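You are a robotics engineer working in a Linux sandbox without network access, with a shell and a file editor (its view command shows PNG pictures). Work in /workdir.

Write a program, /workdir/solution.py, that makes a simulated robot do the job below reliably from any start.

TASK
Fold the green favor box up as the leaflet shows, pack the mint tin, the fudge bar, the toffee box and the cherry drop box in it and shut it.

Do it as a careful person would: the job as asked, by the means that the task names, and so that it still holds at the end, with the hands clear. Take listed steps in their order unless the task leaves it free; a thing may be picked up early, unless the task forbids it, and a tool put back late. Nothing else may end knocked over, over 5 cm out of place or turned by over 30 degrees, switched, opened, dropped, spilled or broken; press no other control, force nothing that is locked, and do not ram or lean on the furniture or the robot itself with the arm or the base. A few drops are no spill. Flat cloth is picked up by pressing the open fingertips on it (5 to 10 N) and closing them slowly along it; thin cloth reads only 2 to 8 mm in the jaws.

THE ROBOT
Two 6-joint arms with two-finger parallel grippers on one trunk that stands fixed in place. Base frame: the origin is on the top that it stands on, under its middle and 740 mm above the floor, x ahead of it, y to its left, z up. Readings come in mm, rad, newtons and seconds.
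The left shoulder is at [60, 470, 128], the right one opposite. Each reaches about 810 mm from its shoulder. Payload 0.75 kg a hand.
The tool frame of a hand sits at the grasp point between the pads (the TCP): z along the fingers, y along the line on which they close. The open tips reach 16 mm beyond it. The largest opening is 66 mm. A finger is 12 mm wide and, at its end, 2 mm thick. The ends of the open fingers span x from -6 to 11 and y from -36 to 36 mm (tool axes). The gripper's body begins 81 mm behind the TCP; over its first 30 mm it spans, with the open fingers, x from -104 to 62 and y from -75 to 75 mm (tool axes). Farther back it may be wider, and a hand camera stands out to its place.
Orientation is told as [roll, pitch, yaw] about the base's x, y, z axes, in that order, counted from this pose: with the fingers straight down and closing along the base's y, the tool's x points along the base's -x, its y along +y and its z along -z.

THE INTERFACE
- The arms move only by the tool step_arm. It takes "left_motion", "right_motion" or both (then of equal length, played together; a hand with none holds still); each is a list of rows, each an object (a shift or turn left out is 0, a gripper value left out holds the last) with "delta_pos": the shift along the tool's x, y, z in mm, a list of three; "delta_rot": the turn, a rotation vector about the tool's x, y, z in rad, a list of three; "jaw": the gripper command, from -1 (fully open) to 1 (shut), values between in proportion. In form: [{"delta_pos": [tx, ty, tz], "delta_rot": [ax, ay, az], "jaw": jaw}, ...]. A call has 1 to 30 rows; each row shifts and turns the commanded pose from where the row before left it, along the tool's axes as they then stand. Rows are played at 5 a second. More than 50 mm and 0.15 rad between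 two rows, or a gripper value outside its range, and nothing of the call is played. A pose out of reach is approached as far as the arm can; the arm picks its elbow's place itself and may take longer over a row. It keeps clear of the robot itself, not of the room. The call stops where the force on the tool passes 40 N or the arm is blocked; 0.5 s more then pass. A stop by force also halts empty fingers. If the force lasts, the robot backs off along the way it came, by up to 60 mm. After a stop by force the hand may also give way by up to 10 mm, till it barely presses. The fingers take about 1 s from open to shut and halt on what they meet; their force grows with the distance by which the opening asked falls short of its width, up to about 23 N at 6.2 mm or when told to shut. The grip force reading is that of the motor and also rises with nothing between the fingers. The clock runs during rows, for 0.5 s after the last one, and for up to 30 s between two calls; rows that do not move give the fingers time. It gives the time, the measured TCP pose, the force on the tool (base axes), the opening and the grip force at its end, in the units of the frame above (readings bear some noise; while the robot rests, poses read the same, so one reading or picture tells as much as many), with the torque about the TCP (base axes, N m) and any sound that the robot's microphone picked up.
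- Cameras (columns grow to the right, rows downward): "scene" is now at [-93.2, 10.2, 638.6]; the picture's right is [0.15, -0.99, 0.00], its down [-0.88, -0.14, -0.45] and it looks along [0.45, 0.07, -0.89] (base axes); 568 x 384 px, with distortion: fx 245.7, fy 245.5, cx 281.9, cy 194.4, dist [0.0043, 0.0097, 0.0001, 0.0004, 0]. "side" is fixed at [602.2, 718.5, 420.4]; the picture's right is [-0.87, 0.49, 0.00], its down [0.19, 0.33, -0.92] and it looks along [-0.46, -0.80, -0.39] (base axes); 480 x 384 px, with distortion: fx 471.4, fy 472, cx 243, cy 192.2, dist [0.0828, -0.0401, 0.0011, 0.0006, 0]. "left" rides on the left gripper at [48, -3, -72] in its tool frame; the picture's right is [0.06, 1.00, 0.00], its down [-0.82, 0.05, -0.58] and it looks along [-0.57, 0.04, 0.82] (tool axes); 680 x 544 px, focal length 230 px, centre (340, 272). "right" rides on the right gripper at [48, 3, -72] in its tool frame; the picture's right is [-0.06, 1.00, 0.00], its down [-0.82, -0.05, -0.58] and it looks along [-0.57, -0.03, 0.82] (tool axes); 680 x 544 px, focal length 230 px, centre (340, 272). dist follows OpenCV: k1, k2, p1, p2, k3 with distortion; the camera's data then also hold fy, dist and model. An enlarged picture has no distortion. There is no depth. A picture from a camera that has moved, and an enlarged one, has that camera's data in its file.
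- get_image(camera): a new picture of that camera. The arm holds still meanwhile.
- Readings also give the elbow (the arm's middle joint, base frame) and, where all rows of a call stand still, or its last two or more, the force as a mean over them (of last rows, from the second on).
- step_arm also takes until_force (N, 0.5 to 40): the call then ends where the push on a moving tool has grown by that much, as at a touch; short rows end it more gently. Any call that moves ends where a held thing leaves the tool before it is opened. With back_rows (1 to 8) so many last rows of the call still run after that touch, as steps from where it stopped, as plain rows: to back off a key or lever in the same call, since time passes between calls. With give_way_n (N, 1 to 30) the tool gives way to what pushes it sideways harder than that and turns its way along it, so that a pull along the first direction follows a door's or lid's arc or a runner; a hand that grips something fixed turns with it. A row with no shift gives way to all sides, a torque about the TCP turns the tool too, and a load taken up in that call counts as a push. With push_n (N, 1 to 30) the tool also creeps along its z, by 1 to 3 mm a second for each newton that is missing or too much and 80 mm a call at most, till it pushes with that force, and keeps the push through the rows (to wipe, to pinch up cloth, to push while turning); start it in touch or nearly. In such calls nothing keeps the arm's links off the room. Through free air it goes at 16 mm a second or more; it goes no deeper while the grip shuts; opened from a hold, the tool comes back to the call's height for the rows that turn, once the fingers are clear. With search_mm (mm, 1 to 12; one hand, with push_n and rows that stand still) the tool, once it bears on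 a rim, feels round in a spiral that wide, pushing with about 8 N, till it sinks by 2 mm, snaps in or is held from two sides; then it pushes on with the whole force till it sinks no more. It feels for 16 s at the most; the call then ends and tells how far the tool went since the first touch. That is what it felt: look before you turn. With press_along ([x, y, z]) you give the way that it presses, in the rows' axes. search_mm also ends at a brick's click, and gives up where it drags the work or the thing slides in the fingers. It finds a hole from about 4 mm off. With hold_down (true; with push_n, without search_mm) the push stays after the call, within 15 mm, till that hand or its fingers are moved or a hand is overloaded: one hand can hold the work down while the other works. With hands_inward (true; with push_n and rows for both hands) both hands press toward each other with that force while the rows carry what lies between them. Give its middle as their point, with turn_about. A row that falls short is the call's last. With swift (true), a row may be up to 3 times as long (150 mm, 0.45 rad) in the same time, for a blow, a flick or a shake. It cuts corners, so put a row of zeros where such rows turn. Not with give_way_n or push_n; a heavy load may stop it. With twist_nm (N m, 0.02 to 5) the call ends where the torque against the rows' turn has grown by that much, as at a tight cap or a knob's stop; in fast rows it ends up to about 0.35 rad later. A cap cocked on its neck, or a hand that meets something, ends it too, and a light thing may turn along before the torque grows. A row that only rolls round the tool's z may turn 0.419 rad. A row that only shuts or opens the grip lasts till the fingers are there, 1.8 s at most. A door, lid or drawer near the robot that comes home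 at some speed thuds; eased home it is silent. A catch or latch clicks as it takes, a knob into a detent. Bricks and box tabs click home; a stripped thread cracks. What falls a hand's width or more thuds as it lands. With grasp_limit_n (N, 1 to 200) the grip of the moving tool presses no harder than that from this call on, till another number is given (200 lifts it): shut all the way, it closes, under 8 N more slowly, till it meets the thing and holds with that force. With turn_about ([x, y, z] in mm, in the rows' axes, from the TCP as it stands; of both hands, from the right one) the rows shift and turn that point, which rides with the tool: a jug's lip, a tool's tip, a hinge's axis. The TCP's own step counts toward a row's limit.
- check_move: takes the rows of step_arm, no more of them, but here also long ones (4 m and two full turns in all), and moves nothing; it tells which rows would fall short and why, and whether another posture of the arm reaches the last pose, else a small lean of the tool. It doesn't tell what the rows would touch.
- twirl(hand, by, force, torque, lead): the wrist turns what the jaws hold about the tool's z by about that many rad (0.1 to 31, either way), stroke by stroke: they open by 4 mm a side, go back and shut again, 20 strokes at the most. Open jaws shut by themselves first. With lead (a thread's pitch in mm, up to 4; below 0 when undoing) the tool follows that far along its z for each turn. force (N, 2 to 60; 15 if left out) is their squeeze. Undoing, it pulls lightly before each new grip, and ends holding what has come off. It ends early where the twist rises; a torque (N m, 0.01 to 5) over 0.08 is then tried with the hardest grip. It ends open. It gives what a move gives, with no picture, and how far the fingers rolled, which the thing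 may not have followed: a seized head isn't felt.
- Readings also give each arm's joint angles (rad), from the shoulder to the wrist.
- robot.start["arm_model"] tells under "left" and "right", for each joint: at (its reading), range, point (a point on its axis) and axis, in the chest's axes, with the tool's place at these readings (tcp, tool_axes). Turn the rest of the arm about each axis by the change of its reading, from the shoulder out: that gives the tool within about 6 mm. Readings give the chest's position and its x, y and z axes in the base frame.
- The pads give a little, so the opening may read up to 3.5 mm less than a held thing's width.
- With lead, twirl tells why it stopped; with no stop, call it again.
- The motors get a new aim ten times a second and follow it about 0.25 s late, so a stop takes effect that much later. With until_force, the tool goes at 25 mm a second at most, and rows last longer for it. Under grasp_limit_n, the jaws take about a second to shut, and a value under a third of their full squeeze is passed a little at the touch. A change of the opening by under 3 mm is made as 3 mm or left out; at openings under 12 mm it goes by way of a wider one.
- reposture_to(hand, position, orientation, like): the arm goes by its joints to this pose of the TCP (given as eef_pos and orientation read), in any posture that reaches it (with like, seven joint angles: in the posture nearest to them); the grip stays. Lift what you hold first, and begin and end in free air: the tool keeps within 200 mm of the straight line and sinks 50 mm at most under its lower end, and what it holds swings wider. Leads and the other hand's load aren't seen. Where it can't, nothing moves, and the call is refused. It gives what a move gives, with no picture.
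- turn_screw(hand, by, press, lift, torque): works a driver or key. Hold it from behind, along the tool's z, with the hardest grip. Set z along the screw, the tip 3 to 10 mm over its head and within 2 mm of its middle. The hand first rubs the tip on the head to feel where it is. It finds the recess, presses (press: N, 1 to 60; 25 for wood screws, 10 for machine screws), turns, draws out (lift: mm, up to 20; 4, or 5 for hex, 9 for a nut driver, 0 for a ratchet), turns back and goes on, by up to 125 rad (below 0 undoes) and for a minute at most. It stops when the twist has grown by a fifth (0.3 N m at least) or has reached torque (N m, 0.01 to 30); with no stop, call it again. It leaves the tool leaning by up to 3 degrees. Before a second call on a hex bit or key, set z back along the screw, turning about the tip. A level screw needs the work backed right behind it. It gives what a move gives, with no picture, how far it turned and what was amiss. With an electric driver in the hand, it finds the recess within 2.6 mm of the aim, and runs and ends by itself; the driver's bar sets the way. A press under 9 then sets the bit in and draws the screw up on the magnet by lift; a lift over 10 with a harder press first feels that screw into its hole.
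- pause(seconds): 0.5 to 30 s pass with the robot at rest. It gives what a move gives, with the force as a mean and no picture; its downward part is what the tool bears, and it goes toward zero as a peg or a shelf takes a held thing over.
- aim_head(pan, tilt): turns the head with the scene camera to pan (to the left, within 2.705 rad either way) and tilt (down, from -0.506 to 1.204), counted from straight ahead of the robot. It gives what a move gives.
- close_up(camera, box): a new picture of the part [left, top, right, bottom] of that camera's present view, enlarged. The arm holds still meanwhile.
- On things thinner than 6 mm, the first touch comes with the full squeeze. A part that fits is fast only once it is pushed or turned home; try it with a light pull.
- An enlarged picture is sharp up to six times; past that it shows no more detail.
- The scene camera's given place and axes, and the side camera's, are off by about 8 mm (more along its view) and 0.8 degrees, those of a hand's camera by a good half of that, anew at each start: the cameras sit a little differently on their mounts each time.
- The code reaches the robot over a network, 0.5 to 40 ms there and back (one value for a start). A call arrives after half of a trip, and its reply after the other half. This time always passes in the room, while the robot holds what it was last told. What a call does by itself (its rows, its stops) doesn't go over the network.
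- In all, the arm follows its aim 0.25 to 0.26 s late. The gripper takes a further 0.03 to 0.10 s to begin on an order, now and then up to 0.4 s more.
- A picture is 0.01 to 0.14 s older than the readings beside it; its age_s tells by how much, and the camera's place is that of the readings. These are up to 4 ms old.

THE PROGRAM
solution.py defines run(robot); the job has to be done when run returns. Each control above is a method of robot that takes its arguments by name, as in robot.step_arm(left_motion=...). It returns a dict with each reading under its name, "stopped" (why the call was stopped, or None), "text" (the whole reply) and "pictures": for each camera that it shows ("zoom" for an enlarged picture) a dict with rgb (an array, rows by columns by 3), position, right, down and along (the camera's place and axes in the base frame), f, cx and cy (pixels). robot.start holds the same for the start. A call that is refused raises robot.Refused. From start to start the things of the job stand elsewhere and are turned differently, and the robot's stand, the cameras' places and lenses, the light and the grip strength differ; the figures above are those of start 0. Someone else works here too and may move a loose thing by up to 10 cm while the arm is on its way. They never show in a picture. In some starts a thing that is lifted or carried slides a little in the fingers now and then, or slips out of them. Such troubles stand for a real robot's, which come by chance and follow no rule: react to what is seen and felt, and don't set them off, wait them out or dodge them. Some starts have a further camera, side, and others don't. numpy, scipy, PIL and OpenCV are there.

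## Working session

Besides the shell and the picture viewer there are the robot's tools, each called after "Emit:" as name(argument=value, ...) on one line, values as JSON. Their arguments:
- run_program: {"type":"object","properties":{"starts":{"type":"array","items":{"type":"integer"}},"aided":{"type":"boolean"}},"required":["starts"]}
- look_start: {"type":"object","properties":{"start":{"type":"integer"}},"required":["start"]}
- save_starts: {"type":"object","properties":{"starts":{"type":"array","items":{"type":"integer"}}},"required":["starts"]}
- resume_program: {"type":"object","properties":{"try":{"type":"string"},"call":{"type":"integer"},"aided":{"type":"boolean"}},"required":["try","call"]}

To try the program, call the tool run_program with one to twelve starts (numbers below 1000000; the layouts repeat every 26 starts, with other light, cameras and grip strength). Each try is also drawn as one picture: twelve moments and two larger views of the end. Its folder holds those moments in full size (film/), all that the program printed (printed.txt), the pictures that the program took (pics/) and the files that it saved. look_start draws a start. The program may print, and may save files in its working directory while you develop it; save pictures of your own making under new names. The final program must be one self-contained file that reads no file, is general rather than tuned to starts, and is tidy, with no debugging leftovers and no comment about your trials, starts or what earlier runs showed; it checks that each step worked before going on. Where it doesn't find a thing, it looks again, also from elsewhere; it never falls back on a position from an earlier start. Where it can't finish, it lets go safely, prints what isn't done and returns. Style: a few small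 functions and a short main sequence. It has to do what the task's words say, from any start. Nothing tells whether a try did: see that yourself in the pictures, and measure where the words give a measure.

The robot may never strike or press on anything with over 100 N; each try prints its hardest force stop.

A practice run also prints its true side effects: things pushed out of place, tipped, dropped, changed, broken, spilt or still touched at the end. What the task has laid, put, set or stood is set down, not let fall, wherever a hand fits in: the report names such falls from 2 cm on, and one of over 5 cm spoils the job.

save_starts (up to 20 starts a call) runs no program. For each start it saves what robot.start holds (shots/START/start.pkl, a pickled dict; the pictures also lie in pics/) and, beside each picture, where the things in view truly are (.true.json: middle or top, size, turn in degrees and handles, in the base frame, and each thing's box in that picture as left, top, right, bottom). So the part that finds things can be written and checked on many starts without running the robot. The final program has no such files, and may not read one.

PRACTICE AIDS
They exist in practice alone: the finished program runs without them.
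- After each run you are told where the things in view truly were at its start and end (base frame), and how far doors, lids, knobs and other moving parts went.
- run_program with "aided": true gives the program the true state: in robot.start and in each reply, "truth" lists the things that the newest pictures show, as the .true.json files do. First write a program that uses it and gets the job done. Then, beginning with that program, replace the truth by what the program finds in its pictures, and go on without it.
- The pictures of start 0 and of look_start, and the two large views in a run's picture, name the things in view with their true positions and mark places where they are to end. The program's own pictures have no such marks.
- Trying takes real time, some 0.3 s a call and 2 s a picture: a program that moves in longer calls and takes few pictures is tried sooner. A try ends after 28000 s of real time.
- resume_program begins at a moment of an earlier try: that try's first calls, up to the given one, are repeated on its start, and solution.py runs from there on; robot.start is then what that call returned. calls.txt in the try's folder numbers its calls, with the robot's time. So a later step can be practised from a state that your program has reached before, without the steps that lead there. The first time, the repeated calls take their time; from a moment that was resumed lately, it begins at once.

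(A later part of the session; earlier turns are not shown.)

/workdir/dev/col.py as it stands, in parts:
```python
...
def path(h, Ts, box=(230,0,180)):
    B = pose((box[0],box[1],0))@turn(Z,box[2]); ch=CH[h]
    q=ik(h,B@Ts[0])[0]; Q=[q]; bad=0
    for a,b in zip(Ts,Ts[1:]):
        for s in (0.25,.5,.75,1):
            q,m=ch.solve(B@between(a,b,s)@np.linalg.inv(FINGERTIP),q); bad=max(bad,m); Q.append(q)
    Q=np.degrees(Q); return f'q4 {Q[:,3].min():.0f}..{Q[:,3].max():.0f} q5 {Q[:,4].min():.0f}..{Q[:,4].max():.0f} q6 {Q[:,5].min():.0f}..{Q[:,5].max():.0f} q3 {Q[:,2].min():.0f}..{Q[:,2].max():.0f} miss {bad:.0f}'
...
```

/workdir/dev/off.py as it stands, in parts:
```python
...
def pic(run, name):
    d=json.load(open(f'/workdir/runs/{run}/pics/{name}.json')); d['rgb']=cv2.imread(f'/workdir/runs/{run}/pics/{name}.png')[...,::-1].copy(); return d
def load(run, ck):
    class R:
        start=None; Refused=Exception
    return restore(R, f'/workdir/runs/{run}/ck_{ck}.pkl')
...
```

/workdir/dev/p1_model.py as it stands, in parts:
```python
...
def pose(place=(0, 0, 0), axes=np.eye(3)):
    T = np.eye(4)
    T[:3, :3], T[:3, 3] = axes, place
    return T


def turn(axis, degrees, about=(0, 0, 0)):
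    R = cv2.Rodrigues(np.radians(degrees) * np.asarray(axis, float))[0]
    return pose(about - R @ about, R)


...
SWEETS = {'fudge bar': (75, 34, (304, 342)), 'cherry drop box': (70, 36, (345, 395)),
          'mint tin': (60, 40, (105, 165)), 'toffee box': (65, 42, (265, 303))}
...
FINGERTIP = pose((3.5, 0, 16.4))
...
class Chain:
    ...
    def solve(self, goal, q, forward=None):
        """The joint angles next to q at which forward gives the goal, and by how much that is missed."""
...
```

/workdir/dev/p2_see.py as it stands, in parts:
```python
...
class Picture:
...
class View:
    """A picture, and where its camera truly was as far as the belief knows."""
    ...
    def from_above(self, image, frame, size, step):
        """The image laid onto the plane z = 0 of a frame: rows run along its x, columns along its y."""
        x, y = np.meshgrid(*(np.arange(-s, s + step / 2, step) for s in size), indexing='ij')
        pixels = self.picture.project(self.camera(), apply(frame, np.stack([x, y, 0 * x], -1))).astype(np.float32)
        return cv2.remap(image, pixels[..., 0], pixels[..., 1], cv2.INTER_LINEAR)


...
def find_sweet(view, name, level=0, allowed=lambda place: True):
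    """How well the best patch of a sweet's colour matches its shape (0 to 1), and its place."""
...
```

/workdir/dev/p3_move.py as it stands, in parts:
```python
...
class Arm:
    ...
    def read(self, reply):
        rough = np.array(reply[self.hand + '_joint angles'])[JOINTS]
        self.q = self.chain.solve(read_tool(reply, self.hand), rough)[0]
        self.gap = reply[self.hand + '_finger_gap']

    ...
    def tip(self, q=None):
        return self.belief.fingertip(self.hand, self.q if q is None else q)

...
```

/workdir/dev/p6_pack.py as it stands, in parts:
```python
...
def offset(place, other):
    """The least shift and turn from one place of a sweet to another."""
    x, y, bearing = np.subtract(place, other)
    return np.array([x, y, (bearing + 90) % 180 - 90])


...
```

```bash
cd /workdir; cat > tmp/t_hand.py <<'E'
import re, glob
new_patches = Picture.patches
ns = {}; exec('import cv2, numpy as np\nclass O:\n' + open('/workdir/tmp/old_patches.txt').read(), ns); old_patches = ns['O'].patches
def hv(rig, run, name):
    d = pic(run, name); arm = rig.left if 'left' in name else rig.right
    T = Picture(d).told @ np.linalg.inv(arm.mount) @ np.linalg.inv(FINGERTIP)
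    best = None
    for bend, roll in ((1, 0), (1, 2), (1, -2)):
        q, miss = arm.chain.solve(T, np.r_[arm.chain.rest[:3], 0, bend, roll])
        if miss < 1 and (best is None or abs(q[3]) < abs(best[3])): best = q
    arm.q = best; return View(rig.belief, d, arm), arm
D = []
for d in sorted(glob.glob('/workdir/runs/05[89]_start*')):
    run = d.split('/')[-1]; rig = load(run, 'locked'); seen = 0
    for f in sorted(glob.glob(d + '/pics/*_left.json') + glob.glob(d + '/pics/*_right.json'))[14:]:
        n = os.path.basename(f)[:-5]; v, arm = hv(rig, run, n); tip = arm.tip()[:3, 3]
        if tip[2] > 100 or abs(tip[1]) > 560: continue
        R = {}
        for name in SWEETS:
            r = []
            for fn in (old_patches, new_patches):
                Picture.patches = fn
                r.append(find_sweet(v, name, 0 if tip[2] < 28 or 40 < tip[2] < 60 else tip[2] - 6, lambda p: np.hypot(*(p - tip[:2])) < 40))
            R[name] = r
        name = max(R, key=lambda k: R[k][0][0]); (a, p), (b, q) = R[name]
        other = max(R[k][1][0] for k in R if k != name)
        if p is None or q is None: print(run, n, 'none', a, b); continue
        e = offset(q, p); D.append([a, b, *np.abs(e), other])
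        if np.abs(e).max() > 1.5 or b < a - 0.01 or other > 0.5: print(run, n, name[:5], f'z{tip[2]:.0f} {a:.2f} {b:.2f}', e, f'other {other:.2f}')
        seen += 1
        if seen > 13: break
D = np.array(D); print(len(D), D.mean(0), D.max(0))
E
time python3 dev/off.py < tmp/t_hand.py
```

```text
058_start7 332_right fudge z43 0.79 0.98 [-0.  -1.6  0.1] other 0.00
058_start9 068_right mint  z44 0.89 0.93 [-1.2 -1.6 -2.7] other 0.00
058_start9 407_right mint  z43 0.90 0.94 [-0.8 -1.1  1.8] other 0.00
059_start15 079_left none 0 0
059_start17 437_right fudge z52 0.68 0.70 [ 25.7  -2.9 -89. ] other 0.00
171 [0.9 0.9 0.2 0.2 0.6 0. ] [ 1.   1.  25.7  2.9 89.   0.3]
real	1m46.421s
user	1m39.688s
sys	0m6.580s
```

```bash
cd /workdir; python3 dev/off.py <<E
for d in sorted(glob.glob('/workdir/runs/05[489]_start*')):
    run=d.split('/')[-1]; rig=load(run,'cal'); f=sorted(glob.glob(d+'/pics/*_scene.json'))[3]
    v=View(rig.belief,pic(run,os.path.basename(f)[:-5])); b=np.float32(v.picture.rgb[...,2]); out=[]
    for s in (1,-1):
        t=v.from_above(b,pose((rig.edge-40,600*s,0))@turn(Z,90*s),(120,30),2); fall=np.median((t[:-4]-t[4:])/(t[:-4]+t[4:]+1),axis=1); out.append(484+2*fall.argmax())
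    print(run[4:],rig.edge,out,end='; ')
E
```

```text
start1 406 [np.int64(646), np.int64(650)]; start2 352 [np.int64(642), np.int64(654)]; start3 398 [np.int64(650), np.int64(646)]; start4 344 [np.int64(696), np.int64(598)]; start5 400 [np.int64(700), np.int64(594)]; start7 344 [np.int64(544), np.int64(660)]; start10 398 [np.int64(644), np.int64(650)]; start2 352 [np.int64(642), np.int64(654)]; start6 354 [np.int64(598), np.int64(698)]; start7 346 [np.int64(544), np.int64(660)]; start8 350 [np.int64(656), np.int64(638)]; start9 394 [np.int64(700), np.int64(594)]; start11 398 [np.int64(594), np.int64(700)]; start12 352 [np.int64(648), np.int64(650)]; start13 406 [np.int64(596), np.int64(702)]; start14 354 [np.int64(652), np.int64(642)]; start15 342 [np.int64(594), np.int64(702)]; start16 348 [np.int64(592), np.int64(700)]; start17 394 [np.int64(592), np.int64(702)]; 
```

```bash
cd /workdir; grep -h -A1 'pressed [0-9]' runs/05[0-9]_start*/log.txt | grep -v '^--' | cut -c1-110 | head -70; grep -B3 -A3 STOP runs/05[89]_start*/log.txt | cut -c1-200 | sed 's/runs.//; s/.log.txt//'
```

```text
pressed 5 L 201,311,18 e-3,0,1 F-4,3,31 g18 | fudge=230,-395,9,-156
drawn    L 203,288,18 e0,2,1 F-8,8,15 g18 | toffe=228,359,8,-158
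pressed 5 L 95,-336,17 e1,-1,1 F-1,1,26 g18 |
drawn    L 68,-299,17 e1,-2,1 F-7,10,20 g18 | cherr=160,303,8,-162
pressed 5 L 99,-329,17 e0,0,1 F-3,4,33 g18 |
drawn    L 71,-293,17 e1,-1,1 F-8,9,20 g18 | cherr=161,302,8,-162
pressed 5 L -133,275,18 e0,2,1 F-1,3,25 g18 | mint =290,-356,9,90
drawn    L -128,268,18 e2,2,1 F-3,11,16 g18 | toffe=163,302,8,91
pressed 5 L -128,265,18 e-1,1,1 F-2,3,20 g18 | toffe=164,300,8,91
drawn    L -128,265,18 e2,-1,2 F4,-5,6 g18 |
pressed 5 L -129,266,18 e-1,1,2 F-1,0,23 g18 |
drawn    L -130,266,18 e1,0,2 F6,-6,6 g18 |
pressed 5 L -130,266,18 e-1,1,1 F0,2,29 g18 | toffe=162,302,8,91
drawn    L -130,266,18 e0,0,1 F-1,-4,12 g18 |
pressed 5 L -130,266,18 e-1,1,1 F-2,0,22 g18 |
drawn    L -130,266,18 e0,0,1 F2,-5,6 g18 |
pressed 5 L -130,267,18 e-1,2,1 F-2,3,20 g18 |
drawn    L -130,267,18 e0,1,1 F2,-4,7 g18 |
pressed 5 L -130,266,18 e0,1,1 F-1,2,24 g18 |
drawn    L -130,266,18 e1,0,1 F3,-4,10 g18 |
pressed 5 L -131,267,18 e-1,2,1 F-2,2,28 g18 |
drawn    L -130,267,18 e-1,1,1 F-4,0,30 g18 |
pressed 5 L -130,268,18 e0,2,1 F0,2,26 g18 |
drawn    L -130,268,18 e0,1,1 F3,-1,18 g18 |
pressed 5 L -132,269,18 e-1,3,1 F-1,4,24 g18 |
drawn    L -132,268,18 e-1,2,1 F-2,4,24 g18 |
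pressed 5 L 130,-342,17 e0,1,1 F0,2,33 g18 |
drawn    L 102,-278,17 e0,-3,1 F-6,11,16 g18 | cherr=131,282,8,11
pressed 5 L 152,-314,17 e-2,-1,1 F1,4,27 g18 |
drawn    L 155,-270,17 e-1,-1,1 F0,10,17 g18 | cherr=74,271,8,61
pressed 5 L -154,414,17 e-2,-1,0 F-3,2,28 g18 |
drawn    L -115,397,17 e-2,-1,1 F-8,8,15 g18 | toffe=221,341,8,-25
pressed 5 R -21,426,17 e2,-1,1 F-2,1,12 g18 |
drawn    R -54,427,17 e3,-1,0 F-7,0,10 g18 | mint =261,-431,8,20
pressed 5 L 127,-316,18 e-2,1,2 F0,2,31 g18 |
drawn    L 122,-274,18 e-1,-2,2 F-2,13,20 g18 | cherr=118,278,8,69
pressed 5 R 151,300,17 e-1,0,1 F1,3,18 g18 |
drawn    R 154,262,17 e-2,1,0 F1,-8,11 g18 | mint =78,-261,8,0
pressed 5 L 202,311,18 e-2,0,1 F-5,4,39 g18 |
STOP stopped in row 1 (left hand): the force on the tool passed its limit at 40 N (the readings are from after
pressed 5 L 211,317,18 e-1,2,1 F-4,2,35 g18 | toffe=219,385,8,-157
drawn    L 230,295,18 e-2,2,1 F-13,5,22 g18 | toffe=247,376,8,-157
pressed 5 L 139,-326,19 e-1,1,2 F-1,1,26 g18 |
drawn    L 107,-267,18 e0,0,2 F-4,7,10 g18 | cherr=115,271,8,-154
pressed 5 R 143,304,17 e0,2,0 F1,-1,15 g18 |
drawn    R 129,270,17 e-1,1,0 F-3,-8,11 g18 | mint =101,-271,8,114
pressed 5 L -209,323,17 e0,0,0 F1,1,16 g18 |
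drawn    L -179,314,18 e0,-1,0 F-6,6,8 g18 | cherr=226,341,8,-98
pressed 5 R 16,419,15 e4,-3,-3 F0,1,5 g18 |
drawn    R -35,392,16 e1,-3,-2 F-5,-2,0 g18 | mint =205,-423,9,143
pressed 5 R 11,418,15 e3,-1,-2 F0,0,3 g18 |
drawn    R -36,392,16 e1,-2,-1 F-4,-2,1 g18 | mint =207,-422,9,143
pressed 5 R 9,417,17 e4,-2,-1 F2,-1,3 g18 |
drawn    R -35,394,16 e2,-1,-1 F-4,-2,1 g18 |
pressed 5 R 10,417,16 e5,-2,-1 F1,2,3 g18 |
drawn    R -35,393,17 e2,-2,0 F-5,-3,0 g18 |
pressed 5 R 8,417,16 e3,-2,-2 F1,0,4 g18 |
drawn    R -36,393,15 e2,-2,-2 F-4,-2,0 g18 |
pressed 5 R 9,416,15 e4,-2,-2 F1,0,4 g18 |
drawn    R -35,393,16 e2,-2,-2 F-5,-3,1 g18 | mint =210,-421,9,143
pressed 5 R 6,416,16 e4,-1,-1 F1,0,4 g18 |
drawn    R -35,394,17 e3,-1,0 F-5,-3,0 g18 |
pressed 5 R 6,436,18 e3,-3,1 F-3,-2,22 g18 |
drawn    R -49,435,18 e4,-3,0 F-10,1,11 g18 | mint =258,-439,8,-61
pressed 5 R 11,-309,19 e-1,-1,1 F-2,-3,24 g18 |
drawn    R 23,-282,19 e1,-2,1 F-7,-9,14 g18 | fudge=171,-290,8,8
pressed 5 R 85,336,18 e1,2,0 F-1,-2,18 g18 |
drawn    R 48,301,18 e0,1,1 F-5,-5,6 g18 | fudge=180,-299,9,-105
pressed 5 L 126,-320,19 e-1,-1,1 F-3,2,15 g18 |
drawn    L 99,-278,19 e-1,-1,1 F-4,6,7 g18 | toffe=144,285,8,-106
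058_start10-gap 44   L 10,-72,20 e-2,2,2 F-3,6,2 g44 R 54,51,25 e-1,3,-3 F-2,-5,4 g2 | inner-=41 top-=95
058_start10-gap 40   L 9,-76,8 e-3,0,0 F0,-4,3 g38 R 54,51,25 e-1,3,-3 F-2,-4,4 g2 | inner-=52 top-=96
058_start10-gap 30   L 10,-81,4 e-2,0,-3 F3,-9,-2 g29 R 54,51,25 e-1,3,-3 F0,-3,4 g2 | box=237,-1,2,-181,0 inner-=62
058_start10:STOP stopped in row 1 (left hand): the held thing left the tool; the commanded pose is now the measured one
058_start10-gap 22   L 13,-85,6 e1,0,-1 F1,-5,-5 g21 R 54,49,25 e0,0,0 F1,3,1 g2 | box=236,1,2,-180,0 inner-=84 top-=83
058_start10:STOP stopped in row 1 (left hand): the held thing left the tool; the commanded pose is now the measured one
058_start10-gap 14   L 12,-89,8 e0,0,1 F-3,7,-1 g13 R 54,49,25 e0,0,0 F0,0,0 g2 | inner-=105 top-=71
058_start10-   tab shut     - 89.9 70.5 109.7 y86.8 z3.8 clicks 0 gaps [8.5, 2.0]
058_start10-seated   L 12,-90,8 e0,0,0 F4,-8,-2 g8 R 54,50,25 e0,1,0 F0,1,-1 g2 | top-=76
--
058_start10-gap 44   L 12,-92,6 e0,-2,-2 F-2,5,2 g8 R 10,72,22 e-2,-2,4 F-2,-6,2 g44 | inner+=35 top+=98
058_start10-gap 40   L 12,-92,6 e0,-2,-2 F-1,3,0 g8 R 11,75,9 e-1,-1,2 F-1,2,4 g41 | inner+=48
058_start10-gap 30   L 13,-91,6 e1,-1,-2 F-1,2,1 g8 R 12,80,6 e0,-1,-1 F3,9,-3 g30 | box=236,1,2,-180,0 inner+=60
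058_start10:STOP stopped in row 1 (right hand): the held thing left the tool; the commanded pose is now the measured one
058_start10-gap 22   L 14,-89,6 e0,0,0 F1,-4,1 g8 R 12,84,7 e0,-1,0 F1,7,-4 g20 | inner+=85 top+=82
058_start10:STOP stopped in row 1 (right hand): the held thing left the tool; the commanded pose is now the measured one
058_start10-gap 14   L 13,-90,6 e0,0,0 F0,0,0 g8 R 12,89,7 e0,0,0 F4,7,-1 g14 | inner+=101 top+=78
058_start10-   tab shut     + 89.6 79.0 101.4 y86.7 z2.9 - 90.0 78.0 102.4 y86.7 z3.0 clicks 0 gaps [8.5, 8.5]
058_start10-  SOUND ['heard: click, click']
--
058_start2-gap 44   L 10,-73,21 e-2,1,2 F-2,5,2 g44 R 54,50,28 e-1,2,0 F-1,-6,6 g2 | inner-=39
058_start2-gap 40   L 10,-77,7 e-2,-1,-1 F0,-3,4 g40 R 54,50,29 e-1,2,1 F-1,-6,7 g2 | inner-=53
058_start2-gap 30   L 13,-81,6 e1,0,-1 F2,-10,-3 g30 R 55,48,29 e0,0,1 F0,-2,4 g2 | box=234,2,2,-181,0 inner-=62
058_start2:STOP stopped in row 1 (left hand): the held thing left the tool; the commanded pose is now the measured one
058_start2-gap 22   L 13,-83,7 e1,2,0 F-4,6,0 g23 R 55,48,29 e0,0,0 F0,0,-1 g2 | inner-=85 top-=80
058_start2:STOP stopped in row 1 (left hand): the held thing left the tool; the commanded pose is now the measured one
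058_start2-gap 14   L 11,-88,8 e-1,1,1 F-2,2,-3 g15 R 55,48,29 e0,0,0 F0,0,-1 g2 | inner-=107 top-=70
058_start2-   tab shut     - 90.0 69.9 110.2 y86.7 z3.9 clicks 0 gaps [8.3, 1.9]
058_start2-seated   L 12,-89,8 e0,1,0 F2,-10,0 g8 R 55,48,29 e0,0,0 F0,1,1 g2 | top-=74
--
058_start2-gap 44   L 10,-92,8 e-2,-2,0 F0,6,7 g8 R 11,73,23 e-1,-1,4 F-2,-6,2 g44 | inner+=36 front ear+=89
058_start2-gap 40   L 10,-91,8 e-2,-1,0 F1,4,7 g8 R 11,76,10 e-1,0,2 F0,3,4 g38 | inner+=50 top-=75
058_start2-gap 30   L 11,-90,8 e-1,0,0 F0,4,6 g8 R 11,82,9 e-1,1,1 F3,9,-3 g30 | box=234,4,2,-181,0 inner+=60
058_start2:STOP stopped in row 1 (right hand): the held thing left the tool; the commanded pose is now the measured one
058_start2-gap 22   L 11,-89,8 e0,0,0 F1,-1,0 g8 R 12,85,10 e0,0,3 F-2,-5,0 g23 | inner+=82 top+=83
058_start2:STOP stopped in row 1 (right hand): the held thing left the tool; the commanded pose is now the measured one
058_start2-gap 14   L 11,-89,8 e0,0,0 F0,0,1 g8 R 12,89,10 e0,0,3 F-2,-7,-1 g14 | inner+=108 top+=70
058_start2-   tab shut     + 90.0 70.1 110.0 y86.7 z3.9 - 90.0 75.0 105.3 y86.7 z3.3 clicks 0 gaps [8.0, 8.0]
058_start2-seated   L 12,-90,8 e1,-1,0 F2,0,1 g8 R 13,90,10 e1,0,2 F2,8,-2 g8 | top+=73
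--
058_start6-CKPT locked call 321 t 532.3
058_start6-  survey fudge 0.84 [  75.5 -272.2   84.3] err [ 2.5 -6.2 -6.7]
058_start6-  hover fudge 0.93 [  77.2 -262.5   91.3] err [-5.8  3.5  0.3]
058_start6:STOP stopped in row 2 (right hand): the force on the tool passed its limit at 47 N (the readings are from after the stop); the commanded pose is now the measured one
058_start6-TROUBLE a move was stopped: stopped in row 2 (right hand): the force on the tool passed its limit at 47 N (the readings are from after the stop); the commanded pose is now the 
058_start6-trouble  L 7,-290,151 e0,0,0 F0,0,0 g44 R 142,265,16 e0,0,0 F-1,-2,7 g66 | fudge=125,-269,8,-89
058_start6-look [98.] 0.5 [ 227.    -1.  -181.6] {'lid': -37}
--
058_start6-in 36    L 22,0,102 e5,0,2 F-4,-5,5 g35 R -62,7,41 e0,2,-1 F8,6,-2 g50 | fudge=259,-49,12,-96 tuck flap=108 lid=54
058_start6-in 32    L 20,1,103 e5,1,3 F-3,-6,5 g31 R -63,7,41 e-1,2,-1 F9,6,-2 g50 | mint =217,-43,12,84 toffe=224,37,12,-95 tuck flap=118
058_start6-in       L 26,-2,71 e1,-2,-3 F-3,-2,5 g31 R -63,7,41 e-1,2,-1 F6,6,-1 g50 | box=231,-3,2,-186,0 cherr=269,35,12,-96 tuck flap=124 lid=69
058_start6:STOP stopped in row 20 (left hand): the held thing left the tool; the commanded pose is now the measured one
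058_start6-shut     L 35,-3,66 e0,-3,4 F5,-7,4 g30 R -76,7,43 e-2,2,1 F5,7,-2 g50 | lid=84 tuck flap=95
058_start6-off      L 35,-2,137 e1,-2,4 F0,0,-4 g30 R -77,6,116 e-3,1,4 F0,1,-3 g50 |
058_start6-  CLOSE {('l', 'lid'): (13, 'f+', '0/12'), ('l', 'tuck'): (12, 'f-', '0/12'), ('l', 'hand'): (4, 'rail', '0/12'), ('r', 'hand'): (2, 'rail', '0/12')}
--
058_start7-gap 40   L 11,-78,7 e-1,-2,-1 F0,-3,4 g40 R 53,52,29 e-2,4,1 F-1,-6,12 g2 | inner-=51
058_start7-gap 30   L 12,-83,5 e0,-2,-3 F2,-12,-3 g31 R 54,50,29 e-1,2,1 F-1,-3,9 g2 | box=241,3,2,-181,0 inner-=62
058_start7-gap 22   L 13,-85,5 e1,0,-2 F2,-14,0 g23 R 54,49,29 e-2,1,1 F0,-1,7 g2 | box=241,5,3,-181,1 inner-=77 front ear-=89 top-=87
058_start7:STOP stopped in row 1 (left hand): the held thing left the tool; the commanded pose is now the measured one
058_start7-gap 14   L 13,-89,6 e1,0,-1 F2,-2,-6 g14 R 54,49,30 e0,0,0 F1,0,1 g2 | inner-=104 top-=71
058_start7-   tab shut     - 90.0 70.2 109.8 y86.6 z3.9 clicks 0 gaps [8.6, 1.9]
058_start7-seated   L 12,-91,8 e0,-1,0 F5,-6,-2 g8 R 53,49,30 e0,1,0 F-1,-2,2 g2 | inner-=109
--
058_start7-gap 40   L 13,-90,6 e1,0,-2 F-1,3,0 g8 R 13,76,11 e1,0,4 F1,2,4 g38 | inner+=47
058_start7-gap 30   L 14,-89,6 e2,1,-2 F0,2,1 g8 R 13,81,10 e1,0,3 F3,9,-1 g30 | inner+=57
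058_start7-gap 22   L 14,-89,6 e2,1,-2 F-2,1,0 g8 R 13,84,11 e1,-1,4 F2,8,0 g22 | inner+=74 outer+=89 top+=89
058_start7:STOP stopped in row 1 (right hand): the held thing left the tool; the commanded pose is now the measured one
058_start7-gap 14   L 13,-89,6 e0,0,0 F1,0,0 g8 R 12,90,10 e0,1,3 F-2,-5,1 g14 | inner+=101 top+=78
058_start7-   tab shut     + 89.6 79.7 100.8 y86.8 z2.8 - 90.0 72.8 107.4 y86.7 z3.6 clicks 0 gaps [8.3, 8.3]
058_start7-  SOUND ['heard: click, click']
--
058_start7-in 36    L 23,0,104 e5,0,4 F-3,-6,4 g35 R -63,6,42 e-1,1,0 F7,6,-2 g50 | box=246,2,2,-185,0 mint =234,-38,12,-94 fudge=277,-40,12,-95 toffe=238,42,12,87 cherr=283,41,12,85 tuck
058_start7-in 32    L 22,0,104 e6,0,5 F-4,-6,4 g31 R -64,6,42 e-2,1,0 F8,5,-1 g50 | tuck flap=116
058_start7-in       L 27,-1,72 e0,-1,-1 F-1,-2,4 g31 R -64,7,42 e-2,2,0 F8,4,0 g50 | tuck flap=124 lid=69
058_start7:STOP stopped in row 16 (left hand): the held thing left the tool; the commanded pose is now the measured one
058_start7-shut     L 35,-3,65 e0,-3,4 F5,-7,4 g30 R -76,5,46 e-2,0,4 F-6,-8,-1 g50 | lid=86 tuck flap=93
058_start7-off      L 35,-1,135 e0,-1,3 F-1,1,-4 g30 R -77,6,117 e-3,1,5 F0,0,-3 g50 |
058_start7-  CLOSE {('l', 'lid'): (13, 'f+', '0/12'), ('l', 'tuck'): (13, 'f-', '0/12'), ('l', 'hand'): (4, 'rail', '0/12'), ('r', 'hand'): (3, 'rail', '0/12')}
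--
058_start8-spot toffee box [265 410 -90]
058_start8-  draw toffe 0.98 [212.  381.5  23. ] err [-2.   3.5  1. ]
058_start8-pressed 5 L 202,311,18 e-2,0,1 F-5,4,39 g18 |
058_start8:STOP stopped in row 1 (left hand): the force on the tool passed its limit at 40 N (the readings are from after the stop); the commanded pose is now the measured one
058_start8-TROUBLE a move was stopped: stopped in row 1 (left hand): the force on the tool passed its limit at 40 N (the readings are from after the stop); the commanded pose is now the m
058_start8-trouble  L 202,311,18 e0,0,0 F-1,0,12 g18 |
058_start8-  survey fudge 0.9 [ 282.4 -338.2   92.7] err [3.4 5.8 3.7]
--
058_start8-gap 44   L 11,-74,21 e-1,0,2 F-2,6,1 g44 R 56,50,26 e0,2,-2 F-1,-4,5 g2 | inner-=38
058_start8-gap 40   L 12,-77,8 e0,-1,0 F0,-4,5 g41 R 56,50,26 e0,2,-2 F-1,-4,4 g2 | inner-=50
058_start8-gap 30   L 13,-81,4 e1,0,-3 F2,-9,-4 g30 R 56,49,26 e1,1,-2 F0,-2,4 g2 | box=227,0,2,-180,0 inner-=61
058_start8:STOP stopped in row 1 (left hand): the held thing left the tool; the commanded pose is now the measured one
058_start8-gap 22   L 14,-85,6 e2,0,-1 F2,-10,-5 g21 R 56,48,27 e0,0,0 F0,2,1 g2 | box=226,2,3,-180,1 inner-=84 top-=83
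058_start8:STOP stopped in row 1 (left hand): the held thing left the tool; the commanded pose is now the measured one
058_start8-gap 14   L 11,-88,9 e-1,1,2 F-2,3,-5 g15 R 56,47,27 e0,0,0 F0,-1,1 g2 | inner-=107 top-=70 back=88
058_start8-   tab shut     - 90.0 70.3 109.8 y86.7 z3.9 clicks 0 gaps [8.3, 1.9]
058_start8-seated   L 12,-90,10 e0,0,2 F3,-7,0 g8 R 56,48,27 e0,1,0 F-1,-1,-1 g2 | top-=74
--
058_start8-gap 44   L 13,-90,7 e1,0,-1 F-1,3,1 g8 R 12,72,22 e0,-2,4 F-2,-6,3 g44 | inner+=34
058_start8-gap 40   L 13,-91,7 e1,-1,-1 F-1,3,0 g8 R 12,77,8 e0,1,1 F0,2,3 g41 | inner+=47
058_start8-gap 30   L 13,-90,7 e1,0,-1 F0,2,0 g8 R 12,81,7 e0,0,0 F3,10,-3 g30 | inner+=59
058_start8:STOP stopped in row 1 (right hand): the held thing left the tool; the commanded pose is now the measured one
058_start8-gap 22   L 12,-90,7 e0,0,0 F0,1,0 g8 R 11,84,9 e-1,-1,1 F-3,-8,1 g21 | inner+=86 outer+=89 top+=80
058_start8:STOP stopped in row 1 (right hand): the held thing left the tool; the commanded pose is now the measured one
058_start8-gap 14   L 13,-90,7 e0,0,0 F0,0,0 g8 R 11,88,8 e-1,-1,1 F2,5,-1 g13 | inner+=104 top+=71
058_start8-   tab shut     + 90.0 69.6 110.5 y86.7 z3.9 - 90.2 75.0 105.3 y86.7 z3.3 clicks 0 gaps [8.3, 8.5]
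058_start8-seated   L 13,-91,7 e0,-1,0 F0,0,1 g8 R 12,90,8 e0,0,0 F3,9,-2 g8 | inner+=107 top+=74
--
058_start9-gap 44   L 11,-71,20 e-1,3,2 F-2,5,2 g44 R 53,50,28 e-2,3,0 F-1,-7,8 g2 | inner-=37
058_start9-gap 40   L 11,-76,8 e-1,0,0 F0,-2,4 g40 R 53,50,28 e-2,2,0 F-1,-6,8 g2 | inner-=52
058_start9-gap 30   L 12,-80,6 e0,1,-2 F2,-10,-2 g31 R 53,50,28 e-2,2,0 F0,-3,7 g2 | box=241,-2,1,-180,0 inner-=62
058_start9:STOP stopped in row 1 (left hand): the held thing left the tool; the commanded pose is now the measured one
058_start9-gap 22   L 14,-84,6 e2,1,-1 F2,-9,-4 g21 R 54,48,28 e1,0,0 F-1,2,0 g2 | box=240,0,2,-180,0 inner-=85 outer-=89 front ear-=89 top-=82
058_start9:STOP stopped in row 1 (left hand): the held thing left the tool; the commanded pose is now the measured one
058_start9-gap 14   L 13,-90,6 e1,-1,-1 F2,-10,-4 g15 R 54,48,29 e0,0,0 F0,1,0 g2 | inner-=107 top-=71
058_start9-   tab shut     - 90.0 70.2 109.9 y86.7 z3.9 clicks 0 gaps [8.4, 1.8]
058_start9-seated   L 13,-90,9 e1,0,1 F2,-9,-2 g8 R 54,48,29 e0,0,1 F0,0,-1 g2 | box=240,0,4,-180,1 top-=73
--
058_start9-gap 44   L 14,-92,6 e2,-2,-2 F-1,4,1 g8 R 12,71,21 e0,-3,2 F-3,-6,2 g44 | inner+=36
< truncated lines 190-196 >
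...-   tab shut     + 89.9 70.9 109.3 y86.8 z3.8 - 90.1 74.3 106.0 y86.7 z3.4 clicks 0 gaps [8.4, 8.1]
058_start9-seated   L 16,-91,7 e0,-1,0 F0,-1,0 g8 R 13,88,9 e1,-1,1 F2,8,-1 g8 | top+=73
--
059_start11-gap 44   L 11,-73,21 e-1,1,3 F-3,7,2 g44 R 54,50,27 e-1,2,-1 F-2,-6,6 g2 | inner-=37
059_start11-gap 40   L 11,-76,9 e-1,0,1 F1,-4,4 g41 R 54,49,27 e-1,1,-1 F-2,-5,7 g2 | inner-=50 front ear-=90
059_start11-gap 30   L 12,-80,6 e0,1,-2 F4,-10,-3 g30 R 54,49,28 e-1,1,0 F0,-4,5 g2 | box=234,-1,1,-180,0 inner-=61
059_start11:STOP stopped in row 1 (left hand): the held thing left the tool; the commanded pose is now the measured one
059_start11:STOP stopped in row 1 (left hand): the held thing left the tool; the commanded pose is now the measured one
059_start11-gap 22   L 13,-84,8 e1,1,0 F4,-8,-1 g22 R 54,48,28 e0,0,0 F0,0,-1 g2 | inner-=87 top-=80
059_start11:STOP stopped in row 1 (left hand): the held thing left the tool; the commanded pose is now the measured one
059_start11-gap 14   L 12,-88,8 e0,1,1 F-4,7,0 g14 R 54,48,27 e0,0,0 F0,0,1 g2 | inner-=100
059_start11-  SOUND ['heard: click, click']
059_start11-   tab shut     - 89.6 80.2 100.2 y86.7 z2.7 clicks 2 gaps [8.2, 2.0]
--
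059_start11-gap 44   L 12,-91,7 e0,-1,-1 F-1,6,3 g8 R 12,72,23 e0,-2,5 F-2,-5,2 g44 | inner+=34 top+=98
059_start11-gap 40   L 12,-91,7 e0,-1,-1 F-2,5,3 g8 R 12,77,10 e0,1,3 F-1,3,4 g40 | inner+=50
059_start11-gap 30   L 13,-91,7 e1,-1,-1 F-2,3,4 g8 R 12,81,7 e0,0,0 F3,8,-2 g30 | inner+=61
059_start11:STOP stopped in row 1 (right hand): the held thing left the tool; the commanded pose is now the measured one
059_start11:STOP stopped in row 1 (right hand): the held thing left the tool; the commanded pose is now the measured one
059_start11-gap 22   L 13,-89,7 e0,0,0 F0,0,0 g8 R 12,85,8 e0,0,0 F1,2,2 g22 | box=235,-1,2,-180,0 inner+=88 top+=79
059_start11:STOP stopped in row 1 (right hand): the held thing left the tool; the commanded pose is now the measured one
059_start11-gap 14   L 13,-89,7 e0,0,0 F-1,0,-1 g8 R 12,89,9 e0,0,1 F-3,-6,-1 g14 | inner+=100
059_start11-   tab shut     + 89.6 79.6 100.8 y86.7 z2.8 - 89.9 82.9 97.6 y86.7 z2.4 clicks 2 gaps [8.2, 8.6]
059_start11-  SOUND ['heard: click, click']
--
059_start12-gap 44   L 10,-71,21 e-2,3,2 F-3,6,2 g45 R 53,51,28 e-2,3,0 F-2,-6,8 g3 | inner-=38 top-=98
059_start12-gap 40   L 11,-75,10 e-1,1,2 F0,-2,4 g41 R 53,50,28 e-2,2,0 F-1,-6,8 g3 | inner-=51
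059_start12-gap 30   L 12,-80,6 e0,1,-1 F4,-9,-1 g30 R 54,50,27 e-2,2,-1 F-1,-3,6 g3 | box=237,-3,1,-183,0 inner-=62 outer-=89
059_start12:STOP stopped in row 1 (left hand): the held thing left the tool; the commanded pose is now the measured one
059_start12-gap 22   L 13,-85,7 e1,0,0 F-1,0,-4 g22 R 54,49,27 e0,0,0 F0,1,1 g3 | box=236,-1,2,-182,0 inner-=90 top-=78
059_start12:STOP stopped in row 1 (left hand): the held thing left the tool; the commanded pose is now the measured one
059_start12-gap 14   L 11,-89,8 e-1,0,1 F-3,6,-1 g14 R 54,48,28 e0,0,0 F0,-1,-1 g3 | inner-=100
059_start12-   tab shut     - 89.6 80.1 100.4 y86.8 z2.8 clicks 0 gaps [8.2, 2.6]
059_start12-  SOUND ['heard: click, click']
--
059_start13-gap 44   L 11,-73,22 e-1,1,3 F-2,5,2 g44 R 55,50,28 e-1,2,0 F-1,-6,6 g2 | inner-=37
059_start13-gap 40   L 11,-77,10 e-1,-1,2 F0,-3,5 g40 R 55,50,28 e-1,2,0 F-1,-5,7 g2 | inner-=52
059_start13-gap 30   L 13,-80,8 e1,1,1 F2,-9,0 g30 R 55,50,28 e0,2,0 F0,-3,5 g2 | box=225,-2,1,-181,0 inner-=61
059_start13:STOP stopped in row 1 (left hand): the held thing left the tool; the commanded pose is now the measured one
059_start13:STOP stopped in row 1 (left hand): the held thing left the tool; the commanded pose is now the measured one
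059_start13-gap 22   L 12,-84,9 e0,1,2 F-3,6,1 g22 R 54,49,28 e0,0,0 F0,0,0 g2 | inner-=88 outer-=89 top-=80
059_start13-gap 14   L 13,-86,9 e1,3,2 F3,-13,0 g15 R 55,48,28 e0,-1,0 F1,3,-1 g2 | box=225,0,2,-181,0 inner-=99 top-=74
059_start13-   tab shut     - 89.9 70.6 109.5 y86.7 z3.8 clicks 0 gaps [8.4, 1.8]
--
059_start13-gap 44   L 10,-93,9 e-2,-3,1 F-1,6,4 g8 R 11,72,22 e-1,-2,4 F-4,-5,0 g44 | inner+=36
059_start13-gap 40   L 11,-93,9 e-1,-3,1 F-1,6,6 g8 R 12,75,9 e0,-1,2 F0,3,4 g40 | inner+=51
059_start13-gap 30   L 12,-90,8 e0,0,0 F-1,2,4 g8 R 12,80,8 e0,-1,0 F4,9,-2 g30 | box=224,1,3,-182,1 inner-=104 inner+=61 top-=76
059_start13:STOP stopped in row 1 (right hand): the held thing left the tool; the commanded pose is now the measured one
059_start13-gap 22   L 13,-89,8 e0,0,0 F0,-3,0 g8 R 12,83,8 e0,-2,1 F2,11,-3 g22 | inner+=82 outer+=89 top+=84
059_start13:STOP stopped in row 1 (right hand): the held thing left the tool; the commanded pose is now the measured one
059_start13-  SOUND ['heard: click, click']
059_start13-gap 14   L 12,-90,9 e0,0,0 F0,-1,0 g8 R 13,90,6 e1,1,-1 F-1,-5,1 g14 | inner+=99 top+=81
059_start13-   tab shut     + 89.7 81.7 98.8 y86.7 z2.5 - 89.8 75.1 105.2 y86.7 z3.3 clicks 2 gaps [8.0, 8.4]
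--
059_start14-up       L 12,-101,72 e0,0,-1 F-2,6,1 g48 R 53,50,27 e-2,2,-1 F-3,-8,5 g2 | box=233,-3,2,-182,0 inner-=6 top-=9 front=88 outer-=90 back ear-=90 outer+=1
059_start14-down     L 10,-72,38 e-2,1,1 F-2,6,1 g48 R 53,49,27 e-2,1,-1 F-1,-6,6 g2 | top-=98 inner-=10 back=88
059_start14-gap 44   L 11,-72,23 e-1,2,4 F-2,6,1 g44 R 53,49,27 e-2,1,-1 F-1,-6,5 g2 | inner-=33
059_start14:STOP stopped in row 2 (left hand): the held thing left the tool; the commanded pose is now the measured one
059_start14-gap 40   L 12,-75,8 e0,1,1 F-3,4,1 g40 R 54,49,27 e1,0,0 F0,1,-1 g2 | inner-=47 front ear-=90
059_start14-gap 30   L 12,-81,5 e0,0,-2 F3,-10,-2 g29 R 54,49,27 e1,0,0 F0,2,-1 g2 | box=232,-1,2,-181,0 inner-=61
059_start14-gap 22   L 13,-83,5 e1,2,-2 F3,-12,0 g24 R 54,48,27 e1,-1,0 F-1,3,0 g2 | inner-=74 top-=90
--
059_start14-gap 44   L 13,-91,4 e1,-1,-4 F-1,4,1 g8 R 11,72,22 e-1,-2,3 F-2,-6,2 g44 | inner+=37
059_start14-gap 40   L 13,-92,4 e1,-2,-4 F-2,3,1 g8 R 12,76,8 e0,0,0 F0,3,3 g41 | inner+=51
059_start14-gap 30   L 14,-90,4 e2,0,-4 F-2,0,1 g8 R 13,81,6 e1,0,-1 F3,11,-2 g30 | box=229,-1,4,-182,1 inner+=62
059_start14:STOP stopped in row 1 (right hand): the held thing left the tool; the commanded pose is now the measured one
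059_start14:STOP stopped in row 1 (right hand): the held thing left the tool; the commanded pose is now the measured one
059_start14-gap 22   L 14,-89,4 e0,0,0 F0,-1,0 g8 R 12,84,8 e0,-1,1 F-3,-6,0 g22 | inner+=91 top+=77
059_start14-gap 14   L 15,-89,4 e1,0,0 F0,-4,-1 g8 R 12,87,7 e0,-2,0 F2,12,1 g15 | inner+=100 top+=73
059_start14-   tab shut     + 90.0 70.1 110.0 y86.7 z3.9 - 89.8 77.6 102.8 y86.7 z3.0 clicks 0 gaps [8.4, 8.4]
--
059_start15-  in hand toffe 0.98 [296.  447.8  90.4] err [-6.  -2.2  0.4]
059_start15-along 1.0
059_start15-down     L 31,467,6 e-1,0,0 F-5,1,24 g41 | toffe=302,453,9,89
059_start15:STOP stopped in row 1 (left hand): the force on the tool passed its limit at 49 N (the readings are from after the stop); the commanded pose is now the measured one
059_start15-TROUBLE a move was stopped: stopped in row 1 (left hand): the force on the tool passed its limit at 49 N (the readings are from after the stop); the commanded pose is now the 
059_start15-trouble  L 29,467,7 e0,0,0 F0,-1,6 g46 |
059_start15-  survey fudge 0.92 [ 144.7 -281.2   90.8] err [-6.3 -1.2  1.8]
--
059_start15-upright  L -27,-93,21 e-2,-3,-1 F3,-2,6 g2 R 55,50,27 e0,2,-1 F2,4,0 g2 | back=92
059_start15-righted  L 5,-90,83 e1,0,-2 F0,0,-6 g40 R 55,50,28 e0,2,0 F2,3,1 g2 |
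059_start15-lifted   L 13,-221,7 e1,1,0 F-3,3,7 g0 R 55,53,43 e0,2,-3 F2,7,-1 g2 | box=241,3,17,-180,8 front=82 outer+=3 back=88
059_start15:STOP stopped in row 3 (left hand): the force on the tool passed its limit at 40 N (the readings are from after the stop); the commanded pose is now the measured one
059_start15-TROUBLE a move was stopped: stopped in row 3 (left hand): the force on the tool passed its limit at 40 N (the readings are from after the stop); the commanded pose is now the 
059_start15-trouble  L 11,-218,10 e0,0,0 F2,-1,1 g0 R 55,53,43 e0,0,0 F-1,-1,-1 g2 |
059_start15-look [71.1 74.5 83.2 74.5 77.8 86.6 83.3 86.6 95.4] 0.69 [ 237.    -0.1 -179.2] {'outer+': 1, 'top+': 1, 'inner+': 1, 'outer-': 0, 'top-': 0, 'inner-': 0}
--
059_start15-upright  L -28,-93,21 e-3,-3,0 F2,-1,12 g2 R 56,48,29 e1,0,1 F1,5,1 g2 | back=93
059_start15-righted  L 5,-91,81 e0,-1,-4 F0,1,-4 g40 R 56,48,29 e1,0,1 F1,3,-1 g2 |
059_start15-lifted   L 13,-222,7 e1,0,0 F-8,6,12 g0 R 55,52,45 e0,1,0 F2,7,-2 g2 | box=242,0,16,-179,7 front=82 outer+=2 back=89
059_start15:STOP stopped in row 2 (left hand): the force on the tool passed its limit at 40 N (the readings are from after the stop); the commanded pose is now the measured one
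059_start15-TROUBLE a move was stopped: stopped in row 2 (left hand): the force on the tool passed its limit at 40 N (the readings are from after the stop); the commanded pose is now the 
059_start15-trouble  L 12,-219,9 e0,0,0 F0,0,0 g0 R 55,53,45 e0,0,0 F0,-2,-1 g2 |
059_start15-look [71.2 74.5 83.4 74.6 78.  86.7 83.5 86.8 95.5] 0.71 [ 236.8   -3.2 -179.1] {'outer+': 1, 'top+': 1, 'inner+': 1, 'outer-': 0, 'top-': 0, 'inner-': 0}
--
059_start15-down     L 11,-73,38 e-1,0,1 F-2,7,2 g48 R 56,51,26 e1,3,-2 F0,-6,3 g2 | top-=99 inner-=19 outer+=1
059_start15-gap 44   L 11,-73,19 e-1,1,0 F-2,6,1 g44 R 56,50,26 e1,2,-2 F-1,-4,2 g2 | inner-=44
059_start15-gap 40   L 12,-76,8 e0,0,1 F0,-2,12 g40 R 56,50,26 e1,2,-2 F-1,-6,3 g2 | inner-=50
059_start15:STOP stopped in row 1 (left hand): the held thing left the tool; the commanded pose is now the measured one
059_start15-gap 30   L 12,-78,9 e0,3,2 F2,-8,-4 g32 R 56,49,26 e0,0,0 F1,2,0 g2 | box=241,-2,2,-179,0 inner-=58 outer-=89 front ear-=89 top-=98
059_start15:STOP stopped in row 1 (left hand): the held thing left the tool; the commanded pose is now the measured one
059_start15-gap 22   L 12,-83,10 e0,2,3 F4,-7,-2 g22 R 56,50,26 e0,0,0 F0,0,0 g2 | inner-=103 top-=71
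059_start15-gap 14   L 12,-86,10 e0,3,3 F3,-10,-2 g12 R 55,50,26 e0,0,0 F2,2,0 g2 | inner-=106
059_start15-   tab shut     - 89.9 70.8 109.4 y86.8 z3.8 clicks 0 gaps [8.4, 1.9]
--
059_start15-up       L 11,-90,10 e-1,0,2 F-3,6,0 g8 R 12,101,73 e0,-1,1 F-3,-6,2 g48 | box=244,0,2,-179,0 inner-=107 inner+=7 top+=9 top-=74 outer+=90 back ear+=90
059_start15-down     L 10,-90,10 e-1,0,2 F-2,5,0 g8 R 11,73,40 e-1,0,3 F-2,-6,2 g48 | top+=97 inner+=10
059_start15-gap 44   L 11,-90,10 e-1,0,2 F-2,5,-1 g8 R 10,73,22 e-2,-1,4 F-2,-6,2 g44 | inner+=34
059_start15:STOP stopped in row 2 (right hand): the held thing left the tool; the commanded pose is now the measured one
059_start15-gap 40   L 11,-90,10 e0,0,0 F0,0,0 g8 R 11,75,10 e-1,-1,2 F2,3,2 g39 | inner+=47
059_start15-gap 30   L 11,-90,10 e0,0,0 F0,-1,0 g8 R 11,81,8 e-1,0,1 F4,10,-4 g28 | outer-=90 inner+=61 outer+=89
059_start15:STOP stopped in row 1 (right hand): the held thing left the tool; the commanded pose is now the measured one
059_start15-gap 22   L 11,-90,10 e0,0,0 F-1,2,0 g8 R 12,84,8 e0,-1,1 F-1,-2,2 g22 | inner+=103 top+=71
059_start15-gap 14   L 11,-90,10 e0,0,0 F0,0,-1 g8 R 12,87,7 e0,-2,0 F2,10,-2 g15 |
059_start15-   tab shut     + 89.9 70.9 109.3 y86.8 z3.8 - 90.0 73.6 106.6 y86.7 z3.5 clicks 0 gaps [8.4, 8.0]
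--
059_start16-gap 44   L 11,-72,21 e-1,2,3 F-2,5,1 g44 R 55,50,26 e0,2,-2 F-1,-4,4 g2 | inner-=35
059_start16-gap 40   L 11,-76,9 e-1,0,1 F0,-4,3 g40 R 55,50,26 e0,2,-2 F-2,-4,3 g2 | inner-=49
059_start16-gap 30   L 12,-81,6 e0,0,-2 F3,-10,-4 g31 R 55,49,26 e0,1,-2 F0,-2,2 g2 | box=233,3,2,-180,0 inner-=59
059_start16:STOP stopped in row 1 (left hand): the held thing left the tool; the commanded pose is now the measured one
059_start16-gap 22   L 12,-84,7 e0,1,0 F0,2,-6 g21 R 56,49,26 e0,0,0 F0,-1,2 g2 | inner-=84 top-=82
059_start16:STOP stopped in row 1 (left hand): the held thing left the tool; the commanded pose is now the measured one
059_start16-gap 14   L 12,-88,8 e0,1,1 F0,0,-4 g14 R 55,49,26 e0,0,0 F0,0,-1 g2 | inner-=108 top-=70
059_start16-   tab shut     - 89.9 70.9 109.3 y86.8 z3.8 clicks 0 gaps [8.1, 1.9]
059_start16-seated   L 13,-90,7 e1,0,-1 F3,-9,0 g8 R 56,49,26 e0,0,0 F0,2,0 g2 | inner-=106 top-=74
--
059_start16-gap 44   L 12,-92,6 e0,-2,-2 F-2,6,6 g8 R 11,72,23 e-1,-2,5 F-2,-6,2 g44 | inner+=35 inner-=104 top+=98 outer+=89 top-=76
059_start16-gap 40   L 12,-91,6 e0,-1,-2 F-1,5,4 g8 R 12,75,10 e0,-1,2 F-1,3,4 g38 | inner+=50
059_start16-gap 30   L 12,-90,6 e0,0,-2 F-2,4,7 g8 R 13,81,7 e1,0,-1 F2,8,-2 g31 | box=232,3,2,-181,0 inner+=60
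059_start16:STOP stopped in row 1 (right hand): the held thing left the tool; the commanded pose is now the measured one
059_start16-gap 22   L 13,-89,6 e0,0,0 F0,-1,0 g8 R 13,85,8 e1,0,1 F3,4,-3 g20 | inner+=86 top+=81
059_start16:STOP stopped in row 1 (right hand): the held thing left the tool; the commanded pose is now the measured one
059_start16-gap 14   L 12,-89,7 e0,0,0 F0,1,0 g8 R 12,87,9 e0,-2,2 F-2,-3,-3 g14 | inner+=108 top+=70
059_start16-   tab shut     + 89.9 72.4 107.8 y86.7 z3.6 - 90.1 76.4 104.0 y86.8 z3.1 clicks 0 gaps [8.1, 8.1]
059_start16-seated   L 13,-89,6 e1,0,0 F0,-1,1 g8 R 12,90,8 e0,0,0 F2,9,-1 g8 | inner+=106 top+=74
--
059_start17-gap 44   L 11,-72,21 e-1,2,2 F-2,5,1 g45 R 55,51,26 e0,3,-2 F-1,-5,2 g2 | inner-=36
059_start17-gap 40   L 11,-76,8 e-1,0,0 F-1,-3,4 g40 R 55,51,25 e0,3,-3 F-1,-4,2 g2 | inner-=49
059_start17-gap 30   L 12,-82,5 e0,-1,-2 F1,-7,-4 g29 R 56,50,26 e1,2,-2 F0,-3,2 g2 | box=237,-1,2,-180,0 inner-=62 outer-=89
059_start17:STOP stopped in row 1 (left hand): the held thing left the tool; the commanded pose is now the measured one
059_start17-gap 22   L 13,-85,7 e1,0,0 F0,-1,-6 g21 R 56,49,26 e0,0,0 F0,0,3 g2 | inner-=86 top-=82
059_start17:STOP stopped in row 1 (left hand): the held thing left the tool; the commanded pose is now the measured one
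059_start17-gap 14   L 12,-89,8 e0,0,1 F0,2,-1 g14 R 56,49,26 e0,0,0 F0,0,0 g2 | inner-=108 top-=70
059_start17-   tab shut     - 89.9 71.2 109.0 y86.8 z3.8 clicks 0 gaps [8.1, 1.8]
059_start17-  SOUND ['heard: click, click']
--
059_start17-gap 44   L 12,-92,5 e0,-2,-3 F-1,4,2 g8 R 11,73,21 e-1,-2,3 F-2,-5,1 g44 | inner+=37
059_start17-gap 40   L 12,-92,5 e0,-2,-3 F-1,3,2 g8 R 12,76,9 e0,0,1 F0,3,4 g40 | inner+=50
059_start17-gap 30   L 13,-91,5 e1,-1,-3 F-2,1,1 g8 R 12,81,7 e0,0,0 F3,11,-2 g31 | box=235,0,3,-180,1 outer-=90 inner+=62
059_start17:STOP stopped in row 1 (right hand): the held thing left the tool; the commanded pose is now the measured one
059_start17-gap 22   L 14,-89,6 e1,1,0 F0,-3,-2 g8 R 13,84,7 e1,-1,0 F-3,-2,1 g21 | box=234,-2,3,-180,1 inner+=85 top+=82
059_start17:STOP stopped in row 1 (right hand): the held thing left the tool; the commanded pose is now the measured one
059_start17-gap 14   L 13,-90,6 e0,0,0 F1,-1,0 g8 R 12,89,8 e0,0,1 F1,2,3 g14 | inner+=100 top+=80
059_start17-  SOUND ['heard: click, click']
059_start17-   tab shut     + 89.6 80.9 99.5 y86.7 z2.7 - 89.7 79.7 100.8 y86.8 z2.8 clicks 4 gaps [8.1, 8.1]
```

```bash
cd /workdir; grep -v '^cal\|^  survey\|^  hover' runs/059_start15/log.txt | cut -c1-150 | sed -n '1,/## clear/p' | head -30; grep -n -B12 -A1 'passed its limit at 40' runs/059_start15/log.txt | grep -i 'close\|lifted' | cut -c1-220; grep -i 'stopped\|force' runs/059_start15/calls.txt | head
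```

```text
scene [188.4  -7.3  -0.   -0.    0.   -9.2] edge 342
## cal   | box=195,-5,2,-9,0 mint =272,-214,9,153 fudge=155,-314,9,8 toffe=312,154,9,130 cherr=274,250,9,166
CKPT cal call 24 t 28.9
spot fudge bar [ 145 -280   90]
  draw fudge 0.9 [ 149.1 -314.8    8. ] err [-5.9 -0.8 -0. ]
pressed 5 R 11,-309,19 e-1,-1,1 F-2,-3,24 g18 |
drawn    R 23,-282,19 e1,-2,1 F-7,-9,14 g18 | fudge=171,-290,8,8
TROUBLE the fudge bar lay too near the arm
trouble  |
NOT DONE
spot fudge bar [ 145 -280   90]
gripped  R 24,-281,5 e1,2,-1 F0,-2,2 g33 | fudge=172,-287,9,8
  in hand fudge 0.95 [ 146.4 -279.9   90.3] err [-6.6 -1.9  0.3]
along 1.6
down     R 0,-276,5 e0,-1,-1 F-1,0,10 g33 | fudge=151,-280,9,89
spot cherry drop box [295 340 -90]
TROUBLE the cherry drop box is not where it was
trouble  L 35,262,44 e-1,-1,-1 F0,-1,3 g66 | cherr=292,299,9,170
NOT DONE
spot cherry drop box [295 340 -90]
gripped  L 47,316,7 e0,-1,1 F2,-1,17 g35 |
  in hand cherr 0.98 [297.5 340.7  90.1] err [-6.5 -2.3  0.1]
along 0.2
down     L 48,359,6 e-1,0,0 F-2,1,13 g35 | cherr=303,342,9,90
spot mint tin [ 295 -270   90]
gripped  R 109,-193,5 e-1,0,-1 F-2,-2,6 g39 |
  in hand mint  0.89 [ 294.8 -271.    90.4] err [-5.2 -1.   0.4]
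along 0.2
down     R 148,-241,6 e1,1,0 F2,0,4 g39 | mint =302,-268,9,90
spot toffee box [295 450 -90]
135-lifted   L 13,-221,7 e1,1,0 F-3,3,7 g0 R 55,53,43 e0,2,-3 F2,7,-1 g2 | box=241,3,17,-180,8 front=82 outer+=3 back=88
144-lifted   L 13,-222,7 e1,0,0 F-8,6,12 g0 R 55,52,45 e0,1,0 F2,7,-2 g2 | box=242,0,16,-179,7 front=82 outer+=2 back=89
```

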